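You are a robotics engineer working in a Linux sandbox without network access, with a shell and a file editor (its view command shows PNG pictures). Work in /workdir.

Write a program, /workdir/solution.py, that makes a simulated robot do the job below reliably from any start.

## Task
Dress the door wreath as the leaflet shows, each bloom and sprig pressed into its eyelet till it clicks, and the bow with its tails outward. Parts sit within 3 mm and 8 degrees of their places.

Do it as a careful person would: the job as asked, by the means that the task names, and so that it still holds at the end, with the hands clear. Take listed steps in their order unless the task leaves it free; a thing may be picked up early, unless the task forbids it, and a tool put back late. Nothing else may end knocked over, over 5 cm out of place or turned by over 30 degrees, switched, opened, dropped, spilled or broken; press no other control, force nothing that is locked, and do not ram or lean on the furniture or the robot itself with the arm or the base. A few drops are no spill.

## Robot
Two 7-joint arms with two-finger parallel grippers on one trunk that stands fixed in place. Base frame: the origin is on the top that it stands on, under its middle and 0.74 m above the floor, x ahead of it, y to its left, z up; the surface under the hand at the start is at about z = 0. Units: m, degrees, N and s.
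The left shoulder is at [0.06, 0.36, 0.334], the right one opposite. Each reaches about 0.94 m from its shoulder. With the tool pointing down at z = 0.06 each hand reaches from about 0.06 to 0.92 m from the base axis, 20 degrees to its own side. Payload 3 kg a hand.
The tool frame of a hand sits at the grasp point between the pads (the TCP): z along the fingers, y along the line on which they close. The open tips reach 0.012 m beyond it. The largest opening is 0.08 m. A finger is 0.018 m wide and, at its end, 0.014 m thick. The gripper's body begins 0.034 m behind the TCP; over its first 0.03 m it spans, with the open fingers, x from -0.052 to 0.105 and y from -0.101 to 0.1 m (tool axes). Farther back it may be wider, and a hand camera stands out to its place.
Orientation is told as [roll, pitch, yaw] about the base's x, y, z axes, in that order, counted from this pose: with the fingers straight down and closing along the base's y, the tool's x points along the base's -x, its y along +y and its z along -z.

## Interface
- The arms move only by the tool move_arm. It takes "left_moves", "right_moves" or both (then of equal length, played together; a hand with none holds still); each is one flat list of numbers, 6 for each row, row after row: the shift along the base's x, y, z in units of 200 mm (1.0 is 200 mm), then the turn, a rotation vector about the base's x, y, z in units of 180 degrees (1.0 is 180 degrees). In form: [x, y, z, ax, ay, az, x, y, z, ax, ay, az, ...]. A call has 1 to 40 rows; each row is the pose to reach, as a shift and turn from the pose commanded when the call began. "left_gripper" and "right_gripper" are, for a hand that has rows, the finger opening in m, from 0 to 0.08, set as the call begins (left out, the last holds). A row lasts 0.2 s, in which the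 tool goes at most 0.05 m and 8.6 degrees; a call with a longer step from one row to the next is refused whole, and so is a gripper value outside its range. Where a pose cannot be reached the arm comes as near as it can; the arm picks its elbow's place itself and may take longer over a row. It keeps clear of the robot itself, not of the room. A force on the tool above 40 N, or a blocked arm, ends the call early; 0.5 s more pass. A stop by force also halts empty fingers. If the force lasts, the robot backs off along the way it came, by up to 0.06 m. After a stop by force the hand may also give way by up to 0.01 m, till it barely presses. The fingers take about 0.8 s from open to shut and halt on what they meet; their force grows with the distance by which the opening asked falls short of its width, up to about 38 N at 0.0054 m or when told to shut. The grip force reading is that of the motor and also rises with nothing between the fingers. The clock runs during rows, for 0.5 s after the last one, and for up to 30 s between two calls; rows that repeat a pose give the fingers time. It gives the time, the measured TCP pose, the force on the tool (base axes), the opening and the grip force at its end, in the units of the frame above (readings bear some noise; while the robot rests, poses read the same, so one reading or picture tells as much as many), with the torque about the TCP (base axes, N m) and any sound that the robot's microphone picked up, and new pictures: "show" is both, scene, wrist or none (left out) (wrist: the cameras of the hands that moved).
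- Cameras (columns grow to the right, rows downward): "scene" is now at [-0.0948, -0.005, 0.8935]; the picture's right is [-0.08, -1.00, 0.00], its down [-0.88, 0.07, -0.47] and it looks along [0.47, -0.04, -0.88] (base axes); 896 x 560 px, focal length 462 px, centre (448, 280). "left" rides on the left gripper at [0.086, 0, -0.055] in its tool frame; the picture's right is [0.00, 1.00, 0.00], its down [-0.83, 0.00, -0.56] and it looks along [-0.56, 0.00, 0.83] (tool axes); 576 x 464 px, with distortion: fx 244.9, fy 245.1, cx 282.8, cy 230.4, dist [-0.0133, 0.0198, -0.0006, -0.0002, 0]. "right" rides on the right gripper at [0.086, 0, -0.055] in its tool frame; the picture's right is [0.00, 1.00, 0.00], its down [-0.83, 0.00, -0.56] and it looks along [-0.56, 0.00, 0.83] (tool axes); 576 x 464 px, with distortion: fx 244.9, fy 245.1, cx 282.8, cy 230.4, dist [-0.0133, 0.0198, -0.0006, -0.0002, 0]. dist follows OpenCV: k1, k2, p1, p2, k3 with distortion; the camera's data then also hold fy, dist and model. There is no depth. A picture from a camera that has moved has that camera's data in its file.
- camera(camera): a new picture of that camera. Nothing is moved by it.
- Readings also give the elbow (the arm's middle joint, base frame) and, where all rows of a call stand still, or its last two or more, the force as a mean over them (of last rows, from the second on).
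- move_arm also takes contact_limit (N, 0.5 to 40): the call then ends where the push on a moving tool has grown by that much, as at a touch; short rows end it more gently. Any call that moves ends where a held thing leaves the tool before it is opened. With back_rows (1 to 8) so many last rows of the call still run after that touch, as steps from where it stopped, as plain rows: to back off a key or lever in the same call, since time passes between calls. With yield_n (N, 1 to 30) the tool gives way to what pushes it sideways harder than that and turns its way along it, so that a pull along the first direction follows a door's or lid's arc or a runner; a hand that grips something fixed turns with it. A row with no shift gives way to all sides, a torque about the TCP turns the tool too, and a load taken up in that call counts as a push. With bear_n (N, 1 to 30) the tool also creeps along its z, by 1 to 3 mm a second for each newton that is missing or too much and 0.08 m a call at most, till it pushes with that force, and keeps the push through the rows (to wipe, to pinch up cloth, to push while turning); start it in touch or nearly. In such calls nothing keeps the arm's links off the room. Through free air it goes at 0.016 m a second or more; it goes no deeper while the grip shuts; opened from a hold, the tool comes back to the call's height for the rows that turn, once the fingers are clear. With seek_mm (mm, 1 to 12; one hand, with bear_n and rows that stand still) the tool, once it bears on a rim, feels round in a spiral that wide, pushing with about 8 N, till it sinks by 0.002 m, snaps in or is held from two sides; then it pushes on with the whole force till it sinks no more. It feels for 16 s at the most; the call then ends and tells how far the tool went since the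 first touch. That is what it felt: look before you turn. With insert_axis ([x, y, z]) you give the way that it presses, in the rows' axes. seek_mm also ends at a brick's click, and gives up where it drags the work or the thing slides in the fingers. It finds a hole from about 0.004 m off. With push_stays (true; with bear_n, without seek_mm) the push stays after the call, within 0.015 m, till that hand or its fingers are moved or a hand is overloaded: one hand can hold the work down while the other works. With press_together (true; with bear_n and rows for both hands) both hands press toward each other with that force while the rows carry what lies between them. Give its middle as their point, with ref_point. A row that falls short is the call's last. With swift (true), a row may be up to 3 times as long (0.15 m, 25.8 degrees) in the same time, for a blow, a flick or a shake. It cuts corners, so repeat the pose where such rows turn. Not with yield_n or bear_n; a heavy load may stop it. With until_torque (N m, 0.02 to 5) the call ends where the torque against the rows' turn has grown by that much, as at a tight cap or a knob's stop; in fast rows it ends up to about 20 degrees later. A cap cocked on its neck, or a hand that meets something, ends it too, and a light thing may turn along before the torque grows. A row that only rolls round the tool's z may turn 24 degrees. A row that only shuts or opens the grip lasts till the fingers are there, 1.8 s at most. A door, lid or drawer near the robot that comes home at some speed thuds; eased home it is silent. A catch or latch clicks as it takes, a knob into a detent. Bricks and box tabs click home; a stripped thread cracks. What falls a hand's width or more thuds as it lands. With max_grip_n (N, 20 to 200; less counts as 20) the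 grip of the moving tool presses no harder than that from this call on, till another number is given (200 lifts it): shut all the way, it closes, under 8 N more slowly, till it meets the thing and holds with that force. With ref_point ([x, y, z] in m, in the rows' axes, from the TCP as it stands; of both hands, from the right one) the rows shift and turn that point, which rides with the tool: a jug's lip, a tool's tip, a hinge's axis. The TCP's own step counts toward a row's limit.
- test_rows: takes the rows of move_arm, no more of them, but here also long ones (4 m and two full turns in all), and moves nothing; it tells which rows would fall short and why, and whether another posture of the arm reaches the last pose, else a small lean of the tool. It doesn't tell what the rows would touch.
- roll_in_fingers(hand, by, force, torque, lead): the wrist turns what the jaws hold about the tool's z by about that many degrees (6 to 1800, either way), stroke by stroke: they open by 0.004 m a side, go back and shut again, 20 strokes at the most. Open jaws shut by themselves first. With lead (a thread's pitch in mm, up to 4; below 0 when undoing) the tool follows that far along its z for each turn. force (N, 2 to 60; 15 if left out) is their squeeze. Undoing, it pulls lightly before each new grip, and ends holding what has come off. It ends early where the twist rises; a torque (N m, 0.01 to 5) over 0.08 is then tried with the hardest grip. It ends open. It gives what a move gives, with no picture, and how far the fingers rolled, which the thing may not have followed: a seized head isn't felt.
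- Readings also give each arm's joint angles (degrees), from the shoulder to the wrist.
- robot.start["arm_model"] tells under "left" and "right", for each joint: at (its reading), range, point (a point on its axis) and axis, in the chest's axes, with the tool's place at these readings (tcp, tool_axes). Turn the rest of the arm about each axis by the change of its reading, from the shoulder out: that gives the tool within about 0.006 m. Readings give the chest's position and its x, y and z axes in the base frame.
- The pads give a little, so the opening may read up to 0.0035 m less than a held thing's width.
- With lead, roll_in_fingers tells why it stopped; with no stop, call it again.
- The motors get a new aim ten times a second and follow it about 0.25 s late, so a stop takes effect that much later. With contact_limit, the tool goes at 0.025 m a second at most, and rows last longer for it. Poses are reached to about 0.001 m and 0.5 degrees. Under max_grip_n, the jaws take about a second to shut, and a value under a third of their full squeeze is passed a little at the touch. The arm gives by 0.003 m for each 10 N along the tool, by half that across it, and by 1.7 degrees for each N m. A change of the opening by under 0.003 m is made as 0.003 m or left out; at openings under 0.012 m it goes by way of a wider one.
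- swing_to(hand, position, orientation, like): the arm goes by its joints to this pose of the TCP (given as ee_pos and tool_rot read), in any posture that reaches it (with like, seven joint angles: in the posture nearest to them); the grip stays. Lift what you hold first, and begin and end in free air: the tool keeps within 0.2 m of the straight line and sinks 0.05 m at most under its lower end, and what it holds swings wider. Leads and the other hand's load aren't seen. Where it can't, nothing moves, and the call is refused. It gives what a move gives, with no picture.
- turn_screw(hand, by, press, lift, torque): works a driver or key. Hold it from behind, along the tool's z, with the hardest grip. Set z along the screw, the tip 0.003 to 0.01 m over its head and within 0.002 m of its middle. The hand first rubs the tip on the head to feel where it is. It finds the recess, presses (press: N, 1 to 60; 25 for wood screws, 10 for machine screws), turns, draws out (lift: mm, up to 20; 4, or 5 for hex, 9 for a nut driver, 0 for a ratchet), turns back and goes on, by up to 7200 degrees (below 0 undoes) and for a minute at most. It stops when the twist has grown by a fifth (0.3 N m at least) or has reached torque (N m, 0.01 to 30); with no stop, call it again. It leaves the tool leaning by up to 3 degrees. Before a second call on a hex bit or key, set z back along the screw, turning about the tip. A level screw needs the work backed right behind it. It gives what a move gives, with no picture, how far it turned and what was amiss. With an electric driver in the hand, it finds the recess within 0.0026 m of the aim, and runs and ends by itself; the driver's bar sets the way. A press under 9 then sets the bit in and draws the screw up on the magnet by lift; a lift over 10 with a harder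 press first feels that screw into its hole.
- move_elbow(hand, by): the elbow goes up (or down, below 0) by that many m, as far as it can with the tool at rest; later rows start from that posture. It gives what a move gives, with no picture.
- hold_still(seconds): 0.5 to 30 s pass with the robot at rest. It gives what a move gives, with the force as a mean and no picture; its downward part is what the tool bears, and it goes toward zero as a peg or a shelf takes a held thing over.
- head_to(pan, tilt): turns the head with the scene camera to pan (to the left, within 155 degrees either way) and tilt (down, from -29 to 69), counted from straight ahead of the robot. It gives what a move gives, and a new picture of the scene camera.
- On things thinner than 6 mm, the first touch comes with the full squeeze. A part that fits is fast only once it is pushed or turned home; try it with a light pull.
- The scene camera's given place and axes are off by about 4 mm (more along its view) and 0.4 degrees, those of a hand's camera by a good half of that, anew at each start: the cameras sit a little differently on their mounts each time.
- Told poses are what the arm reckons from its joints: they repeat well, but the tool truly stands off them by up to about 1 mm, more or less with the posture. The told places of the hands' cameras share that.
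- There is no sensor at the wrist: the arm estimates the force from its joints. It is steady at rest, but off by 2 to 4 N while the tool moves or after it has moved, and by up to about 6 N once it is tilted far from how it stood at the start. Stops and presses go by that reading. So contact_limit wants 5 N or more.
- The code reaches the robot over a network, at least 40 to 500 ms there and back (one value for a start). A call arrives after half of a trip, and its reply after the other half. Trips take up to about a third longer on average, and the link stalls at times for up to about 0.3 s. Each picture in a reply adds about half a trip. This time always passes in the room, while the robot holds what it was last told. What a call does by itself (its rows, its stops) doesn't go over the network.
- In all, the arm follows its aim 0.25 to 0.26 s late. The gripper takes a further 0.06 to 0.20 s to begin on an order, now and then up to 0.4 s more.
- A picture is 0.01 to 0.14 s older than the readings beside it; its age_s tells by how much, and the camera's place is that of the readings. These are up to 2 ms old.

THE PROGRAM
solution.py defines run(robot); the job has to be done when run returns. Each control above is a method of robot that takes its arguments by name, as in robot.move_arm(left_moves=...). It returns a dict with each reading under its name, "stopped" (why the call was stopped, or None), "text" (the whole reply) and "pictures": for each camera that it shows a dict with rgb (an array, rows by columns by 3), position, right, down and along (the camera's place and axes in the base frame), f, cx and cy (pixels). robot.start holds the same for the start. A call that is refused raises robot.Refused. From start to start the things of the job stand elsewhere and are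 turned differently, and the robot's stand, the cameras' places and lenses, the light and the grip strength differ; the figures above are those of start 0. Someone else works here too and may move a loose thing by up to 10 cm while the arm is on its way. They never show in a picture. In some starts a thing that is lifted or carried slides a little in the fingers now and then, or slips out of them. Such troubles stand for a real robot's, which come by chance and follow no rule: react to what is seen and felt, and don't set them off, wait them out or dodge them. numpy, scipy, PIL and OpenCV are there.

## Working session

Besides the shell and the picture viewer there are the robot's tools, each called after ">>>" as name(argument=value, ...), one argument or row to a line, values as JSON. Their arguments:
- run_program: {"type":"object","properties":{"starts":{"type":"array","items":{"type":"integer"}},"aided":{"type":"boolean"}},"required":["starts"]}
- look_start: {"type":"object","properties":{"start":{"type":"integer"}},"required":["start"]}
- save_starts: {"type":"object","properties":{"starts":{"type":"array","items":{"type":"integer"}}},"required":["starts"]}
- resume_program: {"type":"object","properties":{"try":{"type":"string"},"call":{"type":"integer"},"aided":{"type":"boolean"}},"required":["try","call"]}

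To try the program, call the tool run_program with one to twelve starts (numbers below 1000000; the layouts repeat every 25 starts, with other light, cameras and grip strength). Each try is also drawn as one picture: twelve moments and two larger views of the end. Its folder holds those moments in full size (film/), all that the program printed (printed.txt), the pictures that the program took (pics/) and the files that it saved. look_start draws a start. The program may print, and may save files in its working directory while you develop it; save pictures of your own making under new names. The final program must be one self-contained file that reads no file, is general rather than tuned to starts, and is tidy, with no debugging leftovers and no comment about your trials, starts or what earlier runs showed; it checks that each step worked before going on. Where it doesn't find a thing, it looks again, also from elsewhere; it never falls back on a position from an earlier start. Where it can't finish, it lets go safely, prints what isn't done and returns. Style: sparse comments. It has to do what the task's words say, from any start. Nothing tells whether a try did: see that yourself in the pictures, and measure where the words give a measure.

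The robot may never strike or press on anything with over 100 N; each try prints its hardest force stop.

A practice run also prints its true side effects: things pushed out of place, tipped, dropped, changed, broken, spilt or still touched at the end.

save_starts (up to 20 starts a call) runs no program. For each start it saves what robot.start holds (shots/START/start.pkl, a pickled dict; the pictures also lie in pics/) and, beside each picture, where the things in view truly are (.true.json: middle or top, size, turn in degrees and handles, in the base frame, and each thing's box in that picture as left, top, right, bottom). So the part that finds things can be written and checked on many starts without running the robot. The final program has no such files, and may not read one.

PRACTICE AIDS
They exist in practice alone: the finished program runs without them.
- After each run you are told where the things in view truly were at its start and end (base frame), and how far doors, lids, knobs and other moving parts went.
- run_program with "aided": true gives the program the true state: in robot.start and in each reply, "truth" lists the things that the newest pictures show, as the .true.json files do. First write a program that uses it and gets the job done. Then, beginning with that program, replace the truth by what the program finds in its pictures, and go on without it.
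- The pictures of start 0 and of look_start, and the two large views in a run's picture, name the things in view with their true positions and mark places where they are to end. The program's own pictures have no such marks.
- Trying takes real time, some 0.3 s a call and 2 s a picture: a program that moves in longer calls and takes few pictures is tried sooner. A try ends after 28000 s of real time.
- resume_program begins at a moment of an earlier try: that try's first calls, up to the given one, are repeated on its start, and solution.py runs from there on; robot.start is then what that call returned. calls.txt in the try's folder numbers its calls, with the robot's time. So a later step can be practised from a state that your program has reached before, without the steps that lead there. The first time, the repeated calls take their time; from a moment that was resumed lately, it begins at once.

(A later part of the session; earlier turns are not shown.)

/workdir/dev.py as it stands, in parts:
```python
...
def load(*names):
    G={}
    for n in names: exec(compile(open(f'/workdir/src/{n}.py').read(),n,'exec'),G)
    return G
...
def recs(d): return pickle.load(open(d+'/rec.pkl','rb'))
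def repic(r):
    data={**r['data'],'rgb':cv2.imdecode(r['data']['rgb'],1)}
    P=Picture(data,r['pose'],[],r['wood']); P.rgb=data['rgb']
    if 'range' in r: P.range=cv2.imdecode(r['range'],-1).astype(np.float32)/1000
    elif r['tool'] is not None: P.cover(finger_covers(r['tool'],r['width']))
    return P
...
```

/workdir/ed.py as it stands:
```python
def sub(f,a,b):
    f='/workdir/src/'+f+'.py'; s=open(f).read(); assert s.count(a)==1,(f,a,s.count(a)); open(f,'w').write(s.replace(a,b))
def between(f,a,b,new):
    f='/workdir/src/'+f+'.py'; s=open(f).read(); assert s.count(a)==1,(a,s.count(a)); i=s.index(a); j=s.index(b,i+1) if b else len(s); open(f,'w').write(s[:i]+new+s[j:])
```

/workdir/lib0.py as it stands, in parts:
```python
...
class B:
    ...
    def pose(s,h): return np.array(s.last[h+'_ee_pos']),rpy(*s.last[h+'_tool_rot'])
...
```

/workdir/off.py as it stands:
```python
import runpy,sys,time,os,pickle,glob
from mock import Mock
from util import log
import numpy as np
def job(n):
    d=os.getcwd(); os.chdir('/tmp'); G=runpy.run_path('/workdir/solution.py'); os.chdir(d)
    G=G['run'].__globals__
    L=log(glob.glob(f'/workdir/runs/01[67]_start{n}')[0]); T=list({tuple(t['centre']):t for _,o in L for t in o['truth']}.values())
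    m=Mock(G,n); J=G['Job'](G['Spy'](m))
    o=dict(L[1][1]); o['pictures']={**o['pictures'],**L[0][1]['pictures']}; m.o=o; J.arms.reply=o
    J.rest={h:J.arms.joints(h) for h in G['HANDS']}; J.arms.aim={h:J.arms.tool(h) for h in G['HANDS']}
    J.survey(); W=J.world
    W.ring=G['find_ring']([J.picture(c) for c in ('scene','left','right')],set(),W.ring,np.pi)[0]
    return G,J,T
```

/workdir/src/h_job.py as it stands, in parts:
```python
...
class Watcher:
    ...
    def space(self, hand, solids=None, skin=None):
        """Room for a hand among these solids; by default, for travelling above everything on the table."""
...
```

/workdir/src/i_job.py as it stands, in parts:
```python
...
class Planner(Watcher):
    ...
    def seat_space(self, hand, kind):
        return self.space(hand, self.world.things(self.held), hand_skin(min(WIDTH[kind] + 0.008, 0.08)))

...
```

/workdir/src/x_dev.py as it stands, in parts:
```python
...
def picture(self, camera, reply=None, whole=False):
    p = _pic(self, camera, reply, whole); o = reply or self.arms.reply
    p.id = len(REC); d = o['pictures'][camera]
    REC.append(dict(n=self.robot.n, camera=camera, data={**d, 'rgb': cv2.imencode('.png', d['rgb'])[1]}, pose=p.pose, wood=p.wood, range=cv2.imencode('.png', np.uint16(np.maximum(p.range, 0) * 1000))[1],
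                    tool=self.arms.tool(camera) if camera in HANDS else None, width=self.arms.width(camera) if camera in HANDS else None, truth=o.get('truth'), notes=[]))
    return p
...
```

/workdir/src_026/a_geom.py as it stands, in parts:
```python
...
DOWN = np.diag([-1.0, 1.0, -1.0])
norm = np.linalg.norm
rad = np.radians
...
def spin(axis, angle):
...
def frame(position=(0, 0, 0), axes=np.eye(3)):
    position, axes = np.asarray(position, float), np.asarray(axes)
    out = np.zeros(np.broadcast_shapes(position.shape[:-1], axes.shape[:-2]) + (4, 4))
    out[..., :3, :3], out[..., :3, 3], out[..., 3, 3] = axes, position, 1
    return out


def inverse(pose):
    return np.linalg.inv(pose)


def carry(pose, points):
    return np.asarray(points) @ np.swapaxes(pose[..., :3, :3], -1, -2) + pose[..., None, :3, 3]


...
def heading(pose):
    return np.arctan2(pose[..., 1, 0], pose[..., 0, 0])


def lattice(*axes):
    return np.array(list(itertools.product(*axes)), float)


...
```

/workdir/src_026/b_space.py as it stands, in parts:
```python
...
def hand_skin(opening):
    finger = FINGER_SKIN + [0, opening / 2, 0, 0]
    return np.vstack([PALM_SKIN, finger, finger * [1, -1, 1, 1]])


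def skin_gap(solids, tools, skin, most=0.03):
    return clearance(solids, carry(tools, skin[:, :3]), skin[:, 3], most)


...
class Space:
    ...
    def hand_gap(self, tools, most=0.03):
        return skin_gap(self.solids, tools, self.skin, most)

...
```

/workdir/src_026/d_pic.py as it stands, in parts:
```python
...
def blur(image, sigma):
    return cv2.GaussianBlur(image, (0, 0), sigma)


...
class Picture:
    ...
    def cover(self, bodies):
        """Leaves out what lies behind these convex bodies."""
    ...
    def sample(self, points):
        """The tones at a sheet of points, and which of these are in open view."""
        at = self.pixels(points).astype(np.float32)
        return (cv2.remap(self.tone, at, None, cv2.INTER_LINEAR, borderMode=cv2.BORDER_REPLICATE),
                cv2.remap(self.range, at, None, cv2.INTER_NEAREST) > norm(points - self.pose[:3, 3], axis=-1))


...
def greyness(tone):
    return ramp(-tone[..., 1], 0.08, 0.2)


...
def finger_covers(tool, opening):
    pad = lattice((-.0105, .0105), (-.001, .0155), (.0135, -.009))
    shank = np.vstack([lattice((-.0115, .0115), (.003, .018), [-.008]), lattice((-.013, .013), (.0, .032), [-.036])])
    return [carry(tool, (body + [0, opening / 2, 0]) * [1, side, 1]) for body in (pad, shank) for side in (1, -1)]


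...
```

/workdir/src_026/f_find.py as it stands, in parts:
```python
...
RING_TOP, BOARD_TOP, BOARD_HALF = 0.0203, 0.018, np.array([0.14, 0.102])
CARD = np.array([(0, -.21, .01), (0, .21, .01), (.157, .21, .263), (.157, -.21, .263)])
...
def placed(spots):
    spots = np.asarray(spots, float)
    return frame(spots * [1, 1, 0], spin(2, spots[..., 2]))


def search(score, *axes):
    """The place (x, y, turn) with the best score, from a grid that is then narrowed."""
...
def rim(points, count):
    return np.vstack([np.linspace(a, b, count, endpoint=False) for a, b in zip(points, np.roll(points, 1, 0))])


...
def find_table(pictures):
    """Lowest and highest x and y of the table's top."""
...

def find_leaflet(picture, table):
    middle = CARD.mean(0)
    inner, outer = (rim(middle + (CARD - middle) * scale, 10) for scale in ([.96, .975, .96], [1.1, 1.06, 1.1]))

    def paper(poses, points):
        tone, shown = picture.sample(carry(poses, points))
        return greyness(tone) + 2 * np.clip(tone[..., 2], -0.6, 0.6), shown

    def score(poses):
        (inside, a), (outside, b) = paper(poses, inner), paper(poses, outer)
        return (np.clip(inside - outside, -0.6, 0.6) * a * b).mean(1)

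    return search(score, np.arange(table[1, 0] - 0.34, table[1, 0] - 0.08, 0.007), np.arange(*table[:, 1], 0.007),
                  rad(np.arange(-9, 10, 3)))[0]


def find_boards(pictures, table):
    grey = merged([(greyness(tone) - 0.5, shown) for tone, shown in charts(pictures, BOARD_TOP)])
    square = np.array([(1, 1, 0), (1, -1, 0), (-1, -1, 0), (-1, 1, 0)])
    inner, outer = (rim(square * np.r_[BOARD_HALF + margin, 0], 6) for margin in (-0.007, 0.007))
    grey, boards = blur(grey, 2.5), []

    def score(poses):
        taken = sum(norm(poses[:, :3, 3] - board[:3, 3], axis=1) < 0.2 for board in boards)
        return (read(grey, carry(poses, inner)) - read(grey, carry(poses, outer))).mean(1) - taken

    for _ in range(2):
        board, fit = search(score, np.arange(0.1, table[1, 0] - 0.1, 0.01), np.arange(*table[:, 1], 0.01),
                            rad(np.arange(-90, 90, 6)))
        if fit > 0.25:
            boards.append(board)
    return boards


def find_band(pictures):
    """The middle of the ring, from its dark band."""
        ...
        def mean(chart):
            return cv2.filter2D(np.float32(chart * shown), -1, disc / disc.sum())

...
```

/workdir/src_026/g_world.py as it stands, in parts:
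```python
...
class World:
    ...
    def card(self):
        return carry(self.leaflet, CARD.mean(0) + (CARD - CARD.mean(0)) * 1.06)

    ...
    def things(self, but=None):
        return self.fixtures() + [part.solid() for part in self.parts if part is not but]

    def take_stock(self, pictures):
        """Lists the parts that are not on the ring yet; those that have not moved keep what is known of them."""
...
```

```bash
cd /workdir && cat > t.py <<'E'
from off import *
G,J,T=job(20); globals().update({k:v for k,v in G.items() if k[0]!='_' and k not in('run',)}); W=J.world; m=J.robot.r
print('leaflet',W.leaflet[:2,3],np.degrees(heading(W.leaflet)),'ring',W.ring[:2,3],np.degrees(heading(W.ring)),W.table)
print([t for t in T if 'leaf' in t['name'] and 'sprig' not in t['name']])
W.parts=[]; W.filled={0,1,2,9,10,3,4,16}
sp=J.seat_space('right','red rose')
seat=W.seat(15,rad(np.arange(0,360,5)))
print(seat[0,:3,3])
for roll in (0,8,15):
  for lean in (-25,-10,0,15,30,50):
    for deep in (0.002,):
        best=-1
        for s in (1,-1):
            axes=spin(1,rad(lean))@DOWN@spin(0,s*rad(roll))
            grip=frame(0.029*Z-deep*axes[:,2],axes)
            g=sp.hand_gap(seat@grip); 
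            if g.max()>best: best=g.max(); a=g.argmax()*5; gs=[round(1e3*float(skin_gap([so],(seat@grip)[g.argmax()],sp.skin)),1) for so in sp.solids]
        print('roll',roll,'lean',lean,'gap %.1f'%(best*1e3),'turn',a,[(i,x) for i,x in enumerate(gs) if x<12])
E
python t.py; grep -l leaflet shots/0/pics/*.true.json | head -1 | xargs python -c "
import json,sys
print([t for t in json.load(open(sys.argv[1])) if 'leaflet' in str(t)])"
```

```text
leaflet [0.5482 0.1276] 0.5624999999999999 ring [0.3668 0.1356] -179.4375 [[-0.058 -0.53 ]
 [ 0.732  0.778]]
[]
[0.4793 0.117  0.0085]
roll 0 lean -25 gap 4.0 turn 205 [(2, 4.4), (5, 4.3), (14, 4.0), (15, 5.0)]
roll 0 lean -10 gap 3.4 turn 215 [(2, 5.1), (5, 5.8), (15, 3.4)]
roll 0 lean 0 gap 2.3 turn 140 [(2, 3.6), (5, 7.2), (15, 2.3)]
roll 0 lean 15 gap 4.0 turn 30 [(2, 4.0), (5, 5.2), (15, 4.4)]
roll 0 lean 30 gap 4.0 turn 25 [(2, 5.7), (5, 4.0), (15, 4.6)]
roll 0 lean 50 gap 2.4 turn 155 [(2, 2.4), (5, 3.7), (13, 4.1), (15, 4.3)]
roll 8 lean -25 gap 1.5 turn 350 [(2, 7.1), (5, 1.5), (13, 5.6), (15, 10.0)]
roll 8 lean -10 gap 2.9 turn 190 [(2, 8.0), (5, 2.9)]
roll 8 lean 0 gap 4.2 turn 0 [(2, 7.0), (5, 4.2)]
roll 8 lean 15 gap 2.3 turn 5 [(2, 6.1), (5, 2.3)]
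roll 8 lean 30 gap 1.3 turn 165 [(2, 10.3), (5, 1.3), (15, 7.2)]
roll 8 lean 50 gap 1.7 turn 145 [(2, 2.0), (5, 1.7), (13, 5.1), (15, 2.6)]
roll 15 lean -25 gap -0.7 turn 0 [(2, 11.2), (5, -0.7)]
roll 15 lean -10 gap 0.4 turn 0 [(5, 0.4)]
roll 15 lean 0 gap 1.7 turn 0 [(5, 1.7)]
roll 15 lean 15 gap -0.1 turn 0 [(5, -0.1)]
roll 15 lean 30 gap -0.8 turn 0 [(2, 9.1), (5, -0.8), (15, 8.0)]
roll 15 lean 50 gap 0.0 turn 135 [(2, 3.9), (5, 0.0), (13, 4.2), (15, 0.8)]Traceback (most recent call last):
  File "<string>", line 3, in <module>
    print([t for t in json.load(open(sys.argv[1])) if 'leaflet' in str(t)])
                                     ~~~~~~~~^^^
IndexError: list index out of range
```

View /workdir/runs/027_start45/film.png

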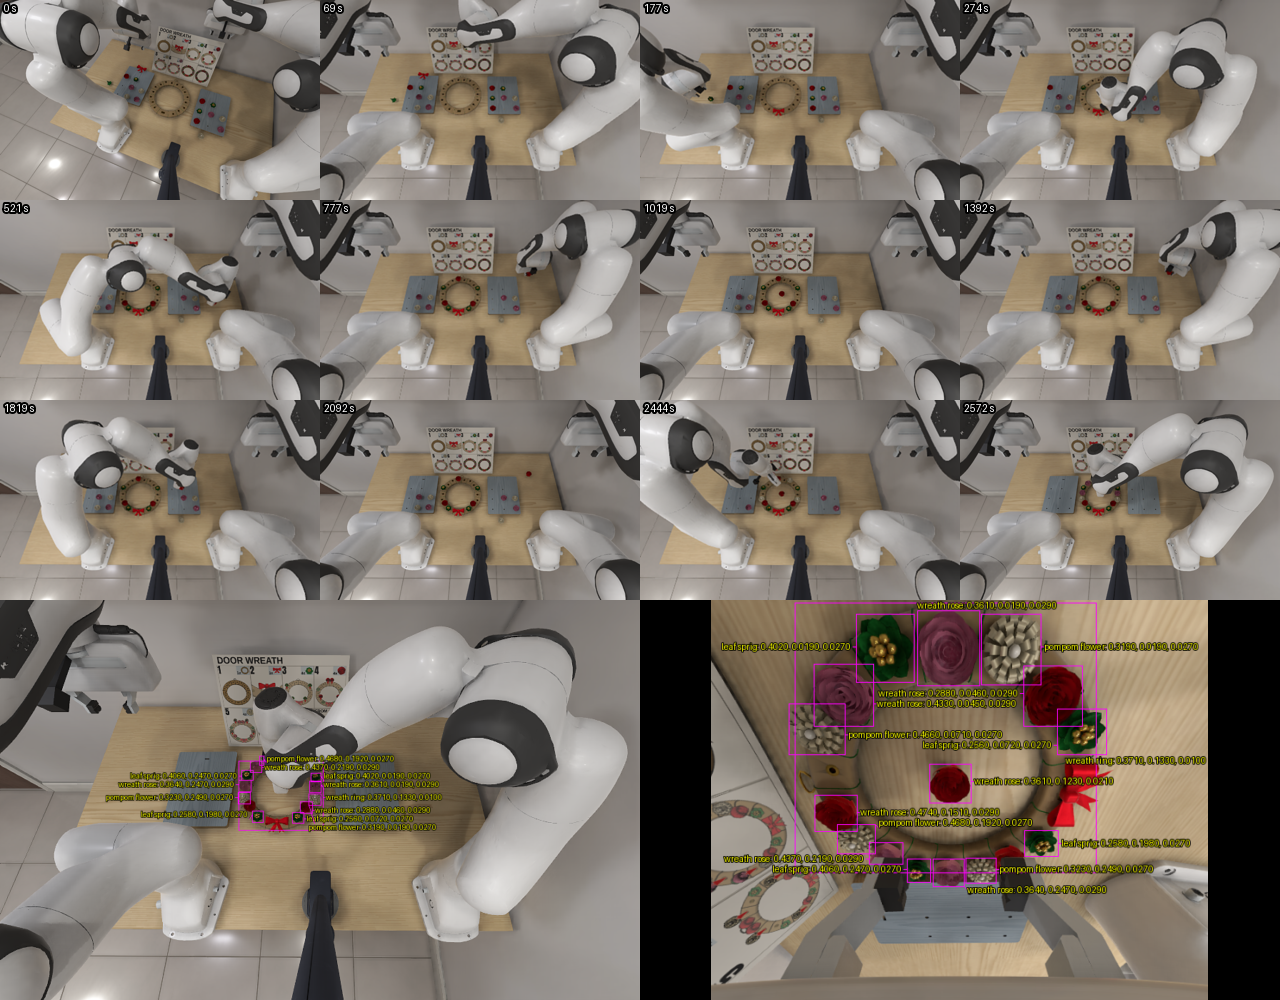

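```bash
cd /workdir && cat > t.py <<'E'
from dev import *
import sys
from multiprocessing import Pool
def one(d):
    rs=recs(d)
    def whole(r):
        p=repic(r); p.range[:]=9
        if r['tool'] is not None: p.cover(finger_covers(r['tool'],r['width']))
        return p
    S=[repic(r) for r in rs[1:4]]
    table=find_table(S)
    L=find_leaflet(S[0],table)
    mid=find_band([S[0]])
    ring=[t for r in rs[:4] for t in (r['truth'] or []) if 'ring' in t['name']][0]
    a=rad(ring['turn'] if 'turn' in ring else ring['yaw']) if 0 else 0
    midh=find_band(S[1:]); midc=find_band([repic(r) for r in rs[4:10]])
    out='%s scene %s %.1f'%(d[-7:],np.round(L[:2,3]*1e3),np.degrees(heading(L)))
    out+=' ring-scene %s'%np.round((midc-mid)[:2]*1e3)
    middle=CARD.mean(0)
    inner, outer = (rim(middle + (CARD - middle) * scale, 20) for scale in ([.98, .99, .98], [1.04, 1.02, 1.04]))
    for name,P in (('rest',S[1:]),('close',[whole(r) for r in rs[4:10]])):
        def score(poses):
            tot=0
            for p in P:
                def paper(points):
                    tone, shown = p.sample(carry(poses, points))
                    return greyness(tone) + 2 * np.clip(tone[..., 2], -0.6, 0.6), shown
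                (i,a),(o,b)=paper(inner),paper(outer)
                tot=tot+(np.clip(i-o,-.6,.6)*a*b).mean(1)
            return tot
        M=search(score,L[0,3]+np.arange(-.024,.025,.003),L[1,3]+np.arange(-.024,.025,.003),heading(L)+rad([-2,-1,0,1,2]))[0]
        out+=' | %s %s %.1f'%(name,np.round((M-L)[:2,3]*1e3),np.degrees(heading(M)))
    return out+' gap to ring %.0f'%((M[0,3]-midc[0])*1e3)
with Pool(4) as p:
    for o in p.imap(one,sorted(glob.glob('runs/02[67]_start*'))): print(o)
E
nproc; python t.py
```

```text
2
_start0 scene [547.  48.] 0.4 ring-scene [10. -5.] | rest [ -6. -15.] 0.4 | close [ -3. -14.] -0.8 gap to ring 213
start11 scene [ 501. -228.] 1.1 ring-scene [9. 1.] | rest [-16.   4.] -0.5 | close [-13.   4.] 1.0 gap to ring 161
start13 scene [533. 143.] -0.6 ring-scene [16. -1.] | rest [-8. -4.] 0.5 | close [-5.  3.] -0.1 gap to ring 178
start18 scene [521.  46.] -3.2 ring-scene [24.  1.] | rest [ 4. -0.] -2.7 | close [7. 3.] -2.3 gap to ring 196
start19 scene [530.  31.] 0.2 ring-scene [17. -2.] | rest [ 9. -8.] -0.6 | close [ 8. -5.] -0.8 gap to ring 182
_start2 scene [ 543. -167.] 0.4 ring-scene [21. -2.] | rest [-3. 10.] 0.4 | close [-2.  9.] 0.7 gap to ring 246
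start21 scene [ 481. -285.] 0.7 ring-scene [16.  0.] | rest [ -2. -12.] 0.1 | close [-5. -2.] 1.5 gap to ring 174
_start3 scene [542. -55.] -1.1 ring-scene [ 5. -4.] | rest [-14.  -3.] 0.1 | close [ -9. -11.] -0.2 gap to ring 202
_start4 scene [545.  20.] 1.9 ring-scene [8. 2.] | rest [-15.  11.] 2.4 | close [-12.  -2.] 2.4 gap to ring 209
_start5 scene [ 488. -162.] -2.8 ring-scene [ 12. -12.] | rest [  1. -11.] -1.1 | close [  0. -14.] -0.8 gap to ring 182
_start6 scene [ 546. -148.] -0.7 ring-scene [ 14. -12.] | rest [-12.   1.] 0.1 | close [-13.  12.] -0.8 gap to ring 179
_start9 scene [528.  43.] 0.0 ring-scene [20. -9.] | rest [12. -8.] -0.4 | close [ 9. -2.] -0.8 gap to ring 194
start26 scene [ 540. -175.] -0.9 ring-scene [ 8. -6.] | rest [-8.  1.] 0.1 | close [-1.  4.] -0.7 gap to ring 192
start30 scene [ 493. -180.] -2.1 ring-scene [21.  3.] | rest [-9.  8.] -1.1 | close [-6. 13.] -1.2 gap to ring 178
start32 scene [ 555. -170.] -0.9 ring-scene [ 0. -2.] | rest [-15.  -7.] 0.4 | close [-17. -10.] 0.4 gap to ring 182
start33 scene [ 538. -186.] -1.7 ring-scene [ 9. -2.] | rest [-3. -3.] 0.5 | close [ 0. -2.] 0.0 gap to ring 184
start35 scene [ 531. -253.] 0.6 ring-scene [11. -2.] | rest [-1. -0.] 1.7 | close [-7. -7.] 2.9 gap to ring 217
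start37 scene [554.  36.] 0.4 ring-scene [ -0. -13.] | rest [-18. -18.] -0.6 | close [-15. -21.] 1.1 gap to ring 192
start39 scene [535. -72.] -0.6 ring-scene [14.  1.] | rest [ 4. -2.] 0.5 | close [ 4. -5.] 0.6 gap to ring 180
start40 scene [527. 138.] -0.4 ring-scene [17. -8.] | rest [6. 1.] -0.8 | close [11. -0.] -0.2 gap to ring 186
start41 scene [539. -85.] -0.2 ring-scene [11.  2.] | rest [1. 2.] 0.3 | close [-2.  9.] 0.6 gap to ring 178
start42 scene [541.  10.] 1.3 ring-scene [  8. -20.] | rest [-4. -2.] 0.4 | close [ -9. -16.] 2.2 gap to ring 179
start43 scene [536.  61.] -3.4 ring-scene [ 17. -24.] | rest [-10. -17.] -1.6 | close [-12.  -9.] -3.4 gap to ring 191
start45 scene [526. 119.] 0.6 ring-scene [22. -1.] | rest [8. 4.] -1.3 | close [15.  9.] -1.1 gap to ring 179
```

```bash
cd /workdir && cat > t.py <<'E'
from dev import *
import sys
from multiprocessing import Pool
from scipy.optimize import minimize
def whole(r):
    p=repic(r); p.range[:]=9; h=p.range.shape[0]; p.range[int(h*.87):]=0
    if r['tool'] is not None: p.cover(finger_covers(r['tool'],r['width']))
    return p
def one(d):
    rs=recs(d)
    S=[repic(r) for r in rs[1:4]]
    L=find_leaflet(S[0],find_table(S))
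    # calibrated mounts
    mount={r['camera']:inverse(r['tool'])@r['pose'] for r in rs[10:] if r['tool'] is not None}
    for r in rs[4:10]:
        if r['camera'] in mount: r['pose']=r['tool']@mount[r['camera']]
    P=[whole(r) for r in rs[4:10]]
    middle=CARD.mean(0)
    inner, outer = (rim(middle + (CARD - middle) * scale, 20) for scale in ([.98, .99, .98], [1.03, 1.015, 1.03]))
    def score(poses):
        tot=0
        for p in P:
            def paper(points):
                tone, shown = p.sample(carry(poses, points))
                return greyness(tone) + 2 * np.clip(tone[..., 2], -0.6, 0.6), shown
            (i,a),(o,b)=paper(inner),paper(outer)
            tot=tot+(np.clip(i-o,-.6,.6)*a*b).mean(1)
        return tot
    M=search(score,L[0,3]+np.arange(-.024,.025,.003),L[1,3]+np.arange(-.024,.025,.003),heading(L)+rad([-2,-1,0,1,2]))[0]
    Q=P+[whole(r) for r in rs[10:] if r['tool'] is not None and r['tool'][2,3]>.09][::3]
    def sheet(x):
        ys,zs=np.arange(-.19,.19,.0015),np.arange(.02,.16,.0015)
        pts=np.stack(np.broadcast_arrays(((zs-.01)*.157/.253+x[0]*1e-3+x[1]*1e-3*(zs-.07)/.05)[:,None]+x[2]*1e-3*ys/.1,ys,zs[:,None]),-1)
        return carry(M,pts.reshape(-1,3)).reshape(pts.shape)
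    Q=[p for p in Q if p.sample(sheet([0,0,0]))[1].mean()>.3 and (p.pose[:3,3]-M[:3,3])@(M[:3,:3]@[-.85,0,.53])>.1][:14]
    def warp(x,s):
        out=[]
        for p in Q:
            t,sh=p.sample(sheet(x)); g=t[...,2]; g=blur(g,s)-blur(g,4*s); sh=cv2.erode(np.uint8(sh),np.ones((9,9)))
            out.append((g*sh,sh))
        return out
    def cost(x,s):
        o=warp(x,s); tot=sum(g for g,_ in o); sq=sum(g*g for g,_ in o); n=sum(sh for _,sh in o)
        return -(tot**2-sq).sum()/(sq*(np.maximum(n,1)-1.)).sum()
    x=np.zeros(3)
    for s in (2.5,1): r=minimize(cost,x,args=(s,),method='Nelder-Mead',options=dict(xatol=.2,fatol=1e-3,initial_simplex=x+np.vstack([np.zeros(3),np.eye(3)*2*s]))); x=r.x
    return '%s outline-scene %s %.1f | n %d photo dx(z=70) %.1f slope %.1f/50mm yaw %.1f/100mm ncc %.2f'%(d[-7:],np.round((M-L)[:2,3]*1e3),np.degrees(heading(M)),len(Q),*x,-r.fun)
with Pool(2) as p:
    for o in p.imap(one,sorted(glob.glob('runs/027_start*'))+glob.glob('runs/026_start[12]1')): print(o)
E
python t.py
```

```text
start26 outline-scene [-1. -0.] -0.5 | n 2 photo dx(z=70) -0.4 slope 0.6/50mm yaw -0.2/100mm ncc 0.82
start30 outline-scene [-4.  8.] -1.6 | n 5 photo dx(z=70) -1.8 slope -3.0/50mm yaw 0.2/100mm ncc 0.89
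start32 outline-scene [-20.   0.] 0.6 | n 7 photo dx(z=70) 3.5 slope -1.7/50mm yaw 0.7/100mm ncc 0.93
start33 outline-scene [-1. -4.] -0.3 | n 4 photo dx(z=70) 4.9 slope 0.4/50mm yaw 1.5/100mm ncc 0.47
start35 outline-scene [-4. -3.] 2.0 | n 3 photo dx(z=70) 3.3 slope -1.5/50mm yaw 0.7/100mm ncc 0.93
start37 outline-scene [-15. -19.] 0.5 | n 1 photo dx(z=70) 0.0 slope 0.0/50mm yaw 0.0/100mm ncc nan
start39 outline-scene [ 4. -2.] 0.4 | n 3 photo dx(z=70) 0.8 slope -0.0/50mm yaw 1.0/100mm ncc 0.71
start40 outline-scene [10.  2.] -0.8 | n 3 photo dx(z=70) -0.5 slope -1.3/50mm yaw -1.2/100mm ncc 0.99
start41 outline-scene [ 0. 10.] -0.1 | n 5 photo dx(z=70) -0.7 slope -1.0/50mm yaw -0.5/100mm ncc 0.59
start42 outline-scene [-2. -2.] 0.1 | n 3 photo dx(z=70) 0.7 slope -1.1/50mm yaw -0.8/100mm ncc 0.96
start43 outline-scene [ -9. -10.] -4.5 | n 3 photo dx(z=70) 2.4 slope -3.1/50mm yaw -2.7/100mm ncc 0.98
start45 outline-scene [15.  5.] -1.1 | n 12 photo dx(z=70) 4.3 slope -0.3/50mm yaw -1.1/100mm ncc 0.83
start21 outline-scene [ 0. -5.] 1.2 | n 5 photo dx(z=70) -0.1 slope -1.7/50mm yaw 1.5/100mm ncc 0.83
start11 outline-scene [-12.   3.] 0.6 | n 3 photo dx(z=70) 1.0 slope -2.0/50mm yaw 0.5/100mm ncc 0.81/workdir/t.py:44: RuntimeWarning: invalid value encountered in scalar divide
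  return -(tot**2-sq).sum()/(sq*(np.maximum(n,1)-1.)).sum()
```

```bash
cd /workdir && grep -h "survey" runs/026_start11/dev.txt | cut -c1-80; grep -h "enter.* seat 1[3-6]" runs/026_start11/dev.txt; cat > t.py <<'E'
from off import *
G,J,T=job(20); globals().update({k:v for k,v in G.items() if k[0]!='_' and k not in('run',)}); W=J.world; m=J.robot.r
W.parts=[]; W.filled={0,1,2,9,10,3,4,16}
for D in (175,165,155,145):
  for hd in (180,175,185):
    W.ring=placed([.36,.13,rad(hd)]); W.leaflet=placed([.36+D*1e-3+.008,.13,0])   # pad 4 mm
    out='D %d hd %d:'%(D,hd)
    for name,extra,rolls in (('now',.008,(0,)),('narrow',.004,(0,)),('roll10',.008,(-10,10)),('roll18',.008,(-18,18))):
        sp=J.space('right',W.things(),hand_skin(.035+extra))
        seat=W.seat(15,rad(np.arange(0,360,5)))
        res=[]
        for lean,roll,deep in lattice((-25,-10,5,20,35),rolls,(0,.003,.0065)):
            axes=spin(1,rad(lean))@DOWN@spin(0,rad(roll))
            g=sp.hand_gap(seat@frame(0.029*Z-deep*axes[:,2],axes),.012); res.append((g.max(),lean,deep))
        b=max(res); out+='  %s %.1f (l%d d%.0f; -10: %.1f)'%(name,b[0]*1e3,b[1],b[2]*1e3,1e3*max(r[0] for r in res if r[1]==-10 and r[2]==.003))
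    print(out)
E
python t.py
```

```text
#8 t12 survey (3.2s) ring [ 309.3 -230.2] 0.0 bow[478 116] red[ 90 118] pin[ 136
#508 t922 survey (3.7s) ring [ 314.6 -226.1] -179.6  n=0
#257 t498 enter (0.4s) True seat 15 depth 3.3 cost 1.7 slant 10
#279 t531 enter (0.3s) True seat 16 depth 3.1 cost 2.4 slant 15
#344 t637 enter (0.5s) True seat 14 depth 6.4 cost 2.9 slant 14
#385 t708 enter (0.3s) True seat 13 depth 2.7 cost 2.3 slant 10
D 175 hd 180:  now 7.1 (l20 d6; -10: 4.0)  narrow 6.8 (l20 d6; -10: 4.0)  roll10 7.3 (l5 d6; -10: 3.1)  roll18 4.3 (l5 d6; -10: 0.3)
D 175 hd 175:  now 8.9 (l20 d6; -10: 5.8)  narrow 8.7 (l20 d6; -10: 5.8)  roll10 7.3 (l5 d6; -10: 3.1)  roll18 4.3 (l5 d6; -10: 0.3)
D 175 hd 185:  now 6.4 (l-25 d6; -10: 5.5)  narrow 6.0 (l20 d6; -10: 5.3)  roll10 7.3 (l5 d6; -10: 3.1)  roll18 4.3 (l5 d6; -10: 0.3)
D 165 hd 180:  now 5.0 (l35 d6; -10: 2.0)  narrow 4.8 (l35 d6; -10: 2.3)  roll10 7.3 (l5 d6; -10: 3.1)  roll18 4.3 (l5 d6; -10: 0.3)
D 165 hd 175:  now 7.1 (l35 d6; -10: 2.9)  narrow 6.7 (l35 d6; -10: 3.0)  roll10 7.3 (l5 d6; -10: 3.1)  roll18 4.3 (l5 d6; -10: 0.3)
D 165 hd 185:  now 3.7 (l20 d6; -10: 2.0)  narrow 3.6 (l20 d6; -10: 2.3)  roll10 6.6 (l-10 d6; -10: 3.1)  roll18 4.3 (l5 d6; -10: 0.3)
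D 155 hd 180:  now 2.6 (l35 d6; -10: -1.8)  narrow 2.6 (l35 d6; -10: -1.8)  roll10 5.4 (l20 d6; -10: 2.9)  roll18 4.3 (l5 d6; -10: 0.3)
D 155 hd 175:  now 4.4 (l35 d6; -10: 0.0)  narrow 4.4 (l35 d6; -10: 0.0)  roll10 6.6 (l-10 d6; -10: 3.1)  roll18 4.3 (l5 d6; -10: 0.3)
D 155 hd 185:  now 1.2 (l35 d0; -10: 0.5)  narrow 1.4 (l35 d6; -10: 0.5)  roll10 5.3 (l20 d6; -10: 2.5)  roll18 4.3 (l5 d6; -10: 0.3)
D 145 hd 180:  now -0.7 (l35 d6; -10: -5.2)  narrow -0.7 (l35 d6; -10: -5.5)  roll10 3.1 (l-25 d6; -10: 1.0)  roll18 4.3 (l5 d6; -10: 0.3)
D 145 hd 175:  now 1.1 (l35 d6; -10: -3.3)  narrow 1.4 (l35 d6; -10: -3.7)  roll10 4.3 (l35 d6; -10: 2.6)  roll18 4.3 (l5 d6; -10: 0.3)
D 145 hd 185:  now -0.4 (l20 d6; -10: -2.0)  narrow -0.4 (l20 d6; -10: -2.5)  roll10 3.8 (l20 d6; -10: 1.7)  roll18 3.6 (l-10 d6; -10: 0.3)
```

```bash
cd /workdir && cat > e1.py <<'E'
from ed import *
sub('d_pic','''    return [carry(tool, (body + [0, opening / 2, 0]) * [1, side, 1]) for body in (pad, shank) for side in (1, -1)]''',
'''    palm = carry(tool, lattice((-.03, .03), (-.1, 0, .1), (-.034, -.06)))
    return [carry(tool, (body + [0, opening / 2, 0]) * [1, side, 1]) for body in (pad, shank) for side in (1, -1)] + [palm]''')
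between('f_find','def find_leaflet','def find_boards','''def find_leaflet(pictures, xs, ys, band):
    """The leaflet's pose among these places, from the contrast across a band round its edge."""
    middle = CARD.mean(0)
    inner, outer = (rim(CARD + (CARD - middle) * [1, 0.6, 1] * share, 20) for share in (-band, 2 * band))

    def contrast(picture, poses):
        (inside, a), (outside, b) = (picture.sample(carry(poses, points)) for points in (inner, outer))
        light = np.clip(inside[..., 2], -0.6, 0.6) - np.clip(outside[..., 2], -0.6, 0.6)
        return (np.clip(greyness(inside) - greyness(outside) + 2 * light, -0.6, 0.6) * a * b).mean(1)

    return search(lambda poses: sum(contrast(picture, poses) for picture in pictures), xs, ys, rad(np.arange(-9, 10, 2)))[0]


''')
E
python e1.py; cat > t.py <<'E'
from dev import *
from multiprocessing import Pool
def whole(r):
    p=repic(r); p.range[:]=9
    if r['tool'] is not None: p.cover(finger_covers(r['tool'],r['width']))
    return p
def one(d):
    rs=recs(d)
    S=[repic(r) for r in rs[1:4]]; table=find_table(S)
    L=find_leaflet(S[:1],np.arange(-.34,-.08,.007)+table[1,0],np.arange(*table[:,1],.007),.045)
    for p in S: p.cover([carry(L, CARD.mean(0) + (CARD - CARD.mean(0)) * 1.06)])
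    B=find_boards(S,table)
    mount={r['camera']:inverse(r['tool'])@r['pose'] for r in rs[10:] if r['tool'] is not None}
    for r in rs[2:10]:
        if r['camera'] in mount: r['pose']=r['tool']@mount[r['camera']]
    P=[whole(r) for r in rs[4:10]]
    near=L[:2,3,None]+np.arange(-.027,.028,.003)
    M=find_leaflet(P,*near,.015)
    H=[repic(r) for r in rs[2:10]]
    for p in H: p.cover([carry(M, CARD.mean(0) + (CARD - CARD.mean(0)) * 1.06)])
    B2=find_boards(H,table)
    T=np.array([t['centre'] for r in rs[:4] for t in r['truth'] or [] if abs(t['centre'][2]-.026)<.0015 and t['tilt']<3])
    def err(b):
        loc=(T-b[:3,3])@b[:3,:2]; loc=loc[(np.abs(loc)<BOARD_HALF).all(1)]
        if abs(heading(b))>rad(45): return 'turned'
        g=np.array([(-.104+.072*i,.072*j) for i in range(3) for j in (-1,0,1)])
        e=np.array([l-g[norm(g-l,axis=1).argmin()] for l in loc]); return np.round(e.mean(0)*1e3).astype(int)
    key=lambda b:b[1,3]
    return '%s scene %s fine %s %.1f | boards %s -> %s'%(d[-7:],np.round(L[:2,3]*1e3),np.round(M[:2,3]*1e3),np.degrees(heading(M)),' '.join(str(err(b)) for b in sorted(B,key=key)),' '.join(str(err(b)) for b in sorted(B2,key=key)))
with Pool(2) as p:
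    for o in p.imap(one,sorted(glob.glob('runs/02[67]_start*'))): print(o)
E
python t.py
```

```text
_start0 scene [547.  42.] fine [537.  43.] -1.0 | boards [-6  1] [-7 -1] -> [-5  0] [-4  0]
start11 scene [ 501. -231.] fine [ 488. -225.] 0.8 | boards [-2  2] [-4  1] -> [-4  0] [-4 -1]
start13 scene [532. 141.] fine [530. 146.] -0.4 | boards [-2  1] [-2  0] -> [-4  1] [-3  0]
start18 scene [522.  46.] fine [531.  47.] -2.9 | boards [ 0 -1] [0 2] -> [-4  1] [-4  1]
start19 scene [531.  31.] fine [535.  29.] -0.0 | boards [-2 -1] [-2 -1] -> [-4  1] [-4  1]
_start2 scene [ 543. -166.] fine [ 537. -154.] -1.2 | boards [-6 -1] [-4  0] -> [-4  1] [-5 -1]
start21 scene [ 482. -286.] fine [ 479. -286.] 1.0 | boards [-6  6] [-2  3] -> [-5  2] [-2  1]
_start3 scene [543. -51.] fine [530. -60.] -0.8 | boards [-8  4] [-6 -1] -> [-5  1] [-4 -1]
_start4 scene [547.  13.] fine [535.  30.] 1.1 | boards [-4  4] [-3  2] -> [-5  0] [-2 -1]
_start5 scene [ 493. -171.] fine [ 491. -173.] -1.6 | boards [-6 -4] [-6 -3] -> [-2  1] [-5  0]
_start6 scene [ 544. -147.] fine [ 541. -143.] -1.0 | boards [1 0] [-1 -1] -> [-4  0] [-4 -1]
_start9 scene [529.  43.] fine [534.  43.] -0.3 | boards [ 0 -1] [0 1] -> [-4  1] [-5  0]
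start26 scene [ 542. -179.] fine [ 539. -175.] -0.4 | boards [-4  1] [-1 -1] -> [-4  1] [-5  0]
start30 scene [ 495. -180.] fine [ 487. -178.] -1.2 | boards [-3  4] [-2  2] -> [-2  1] [-5  0]
start32 scene [ 557. -178.] fine [ 535. -168.] -0.5 | boards [-12   2] [-10   1] -> [-4 -1] [-4 -1]
start33 scene [ 539. -185.] fine [ 538. -190.] -0.4 | boards [-4 -1] [-6 -1] -> [-4  1] [-4  0]
start35 scene [ 534. -253.] fine [ 529. -256.] 2.4 | boards [-10   1] [-8  1] -> [-4  1] [-4  1]
start37 scene [553.  36.] fine [539.  17.] 0.5 | boards [-6  0] [-6 -4] -> [-4  1] [-3  0]
start39 scene [535. -70.] fine [539. -74.] 0.3 | boards [-3  1] [-4 -1] -> [-4  1] [-2 -1]
start40 scene [526. 144.] fine [537. 138.] -0.5 | boards [ 2 -3] [-1 -3] -> [-3  1] [-4 -1]
start41 scene [540. -82.] fine [534. -69.] -0.0 | boards [-4  5] [-7  4] -> [-4  1] [-4 -1]
start42 scene [544.   9.] fine [534.  14.] 1.2 | boards [-4 -1] [-4  0] -> [-2  1] [-4 -1]
start43 scene [537.  63.] fine [530.  53.] -3.5 | boards [-4 -1] [-3  0] -> [-4  1] [-4 -1]
start45 scene [526. 120.] fine [541. 124.] -1.1 | boards [4 1] [3 2] -> [-4  1] [-4  0]
```

```bash
cd /workdir && cat > t.py <<'E'
from dev import *
from multiprocessing import Pool
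def one(d):
    rs=recs(d); W=World()
    S=[repic(r) for r in rs[1:4]]; W.table=find_table(S)
    W.leaflet=find_leaflet(S[:1],np.arange(-.34,-.08,.007)+W.table[1,0],np.arange(*W.table[:,1],.007),.045)
    for p in S: p.cover([W.card()])
    W.boards=find_boards(S,W.table); W.ring=frame(find_band(S))
    T={}
    for r in rs[:10]:
        for t in r['truth'] or []:
            if 'ring' not in t['name']: T[tuple(np.round(t['centre'],2))]=t
    T=list(T.values()); C=np.array([t['centre'] for t in T])
    def rate():
        e=[norm((C-p.centre)[:,:2],axis=1).min() for p in W.parts if p.kind!='bow']
        return 'n %d mean %.1f worst %s'%(len(W.parts),np.median(e)*1e3,np.round(np.sort(e)[-3:]*1e3).astype(int))
    W.take_stock(S); out=d[-7:]+' T%d '%len(T)+rate()
    mount={r['camera']:inverse(r['tool'])@r['pose'] for r in rs[10:] if r['tool'] is not None}
    for r in rs[2:10]:
        if r['camera'] in mount: r['pose']=r['tool']@mount[r['camera']]
    H=[repic(r) for r in rs[2:10]]
    for p,r in zip(H,rs[2:10]): p.cover([W.card()]+finger_covers(r['tool'],r['width']))
    W.boards=find_boards(H,W.table)
    for P in (S[:1]+H[:2],S[:1]+H):
        W.parts=[]; W.take_stock(P); out+=' | '+rate()
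    return out
with Pool(2) as p:
    for o in p.imap(one,sorted(glob.glob('runs/02[67]_start*'))): print(o)
E
python t.py
```

```text
_start0 T15 n 17 mean 4.6 worst [ 7  8 70] | n 17 mean 4.7 worst [ 9  9 74] | n 17 mean 4.4 worst [ 9  9 70]
start11 T18 n 17 mean 4.1 worst [ 9 10 10] | n 17 mean 5.0 worst [8 9 9] | n 17 mean 3.6 worst [6 8 9]
start13 T17 n 17 mean 2.2 worst [4 5 8] | n 17 mean 3.1 worst [5 5 7] | n 17 mean 3.2 worst [5 6 7]
start18 T15 n 17 mean 3.1 worst [ 6 11 71] | n 17 mean 2.2 worst [ 4  8 75] | n 17 mean 3.4 worst [  8  75 239]
start19 T15 n 17 mean 3.9 worst [ 6 10 72] | n 17 mean 3.9 worst [ 6 10 74] | n 17 mean 3.6 worst [ 8 13 68]
_start2 T16 n 17 mean 2.2 worst [7 8 9] | n 17 mean 3.1 worst [8 9 9] | n 17 mean 3.4 worst [ 8  9 10]
start21 T16 n 17 mean 5.7 worst [ 9 10 12] | n 17 mean 3.0 worst [7 8 8] | n 17 mean 4.2 worst [ 9 10 12]
_start3 T16 n 17 mean 4.7 worst [ 6  9 10] | n 17 mean 5.6 worst [ 8  9 10] | n 17 mean 3.4 worst [ 6  6 10]
_start4 T15 n 17 mean 4.3 worst [ 6  7 69] | n 17 mean 4.0 worst [ 8  9 67] | n 17 mean 3.8 worst [ 7  9 67]
_start5 T19 n 17 mean 6.3 worst [ 7 10 11] | n 17 mean 3.8 worst [ 5  5 10] | n 17 mean 4.4 worst [11 17 23]
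_start6 T17 n 17 mean 3.0 worst [5 5 6] | n 17 mean 2.5 worst [4 6 8] | n 17 mean 2.5 worst [6 6 6]
_start9 T15 n 17 mean 2.2 worst [ 6 11 72] | n 17 mean 3.2 worst [ 5 11 72] | n 17 mean 2.2 worst [ 7 11 66]
start26 T16 n 17 mean 2.2 worst [5 6 6] | n 17 mean 3.6 worst [7 8 8] | n 17 mean 4.1 worst [7 8 8]
start30 T17 n 17 mean 3.8 worst [7 9 9] | n 17 mean 3.6 worst [8 9 9] | n 17 mean 3.6 worst [ 8  8 11]
start32 T16 n 17 mean 9.1 worst [13 14 14] | n 17 mean 6.9 worst [ 9  9 11] | n 17 mean 4.6 worst [7 7 7]
start33 T16 n 17 mean 3.1 worst [5 5 6] | n 17 mean 3.4 worst [5 5 6] | n 17 mean 3.9 worst [6 6 7]
start35 T16 n 17 mean 6.2 worst [ 9 10 10] | n 17 mean 3.6 worst [7 8 8] | n 17 mean 5.0 worst [7 8 8]
start37 T15 n 17 mean 8.7 worst [12 16 76] | n 17 mean 8.7 worst [11 14 76] | n 17 mean 6.6 worst [ 13  69 211]
start39 T15 n 17 mean 2.8 worst [ 4  7 68] | n 17 mean 2.2 worst [ 4  7 70] | n 17 mean 3.5 worst [ 7  7 66]
start40 T16 n 17 mean 5.0 worst [6 7 8] | n 17 mean 3.9 worst [5 6 7] | n 17 mean 4.7 worst [7 8 8]
start41 T16 n 17 mean 6.9 worst [8 9 9] | n 17 mean 5.0 worst [  7   8 181] | n 17 mean 4.3 worst [8 8 9]
start42 T15 n 17 mean 3.3 worst [ 5  9 70] | n 17 mean 2.5 worst [ 6  7 72] | n 17 mean 2.9 worst [ 7  7 66]
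start43 T15 n 17 mean 3.0 worst [ 4  5 75] | n 17 mean 5.0 worst [ 6  8 77] | n 17 mean 4.1 worst [ 9  9 73]
start45 T16 n 17 mean 6.7 worst [ 9 13 16] | n 17 mean 2.9 worst [ 6 10 13] | n 17 mean 4.1 worst [ 6  6 11]
```

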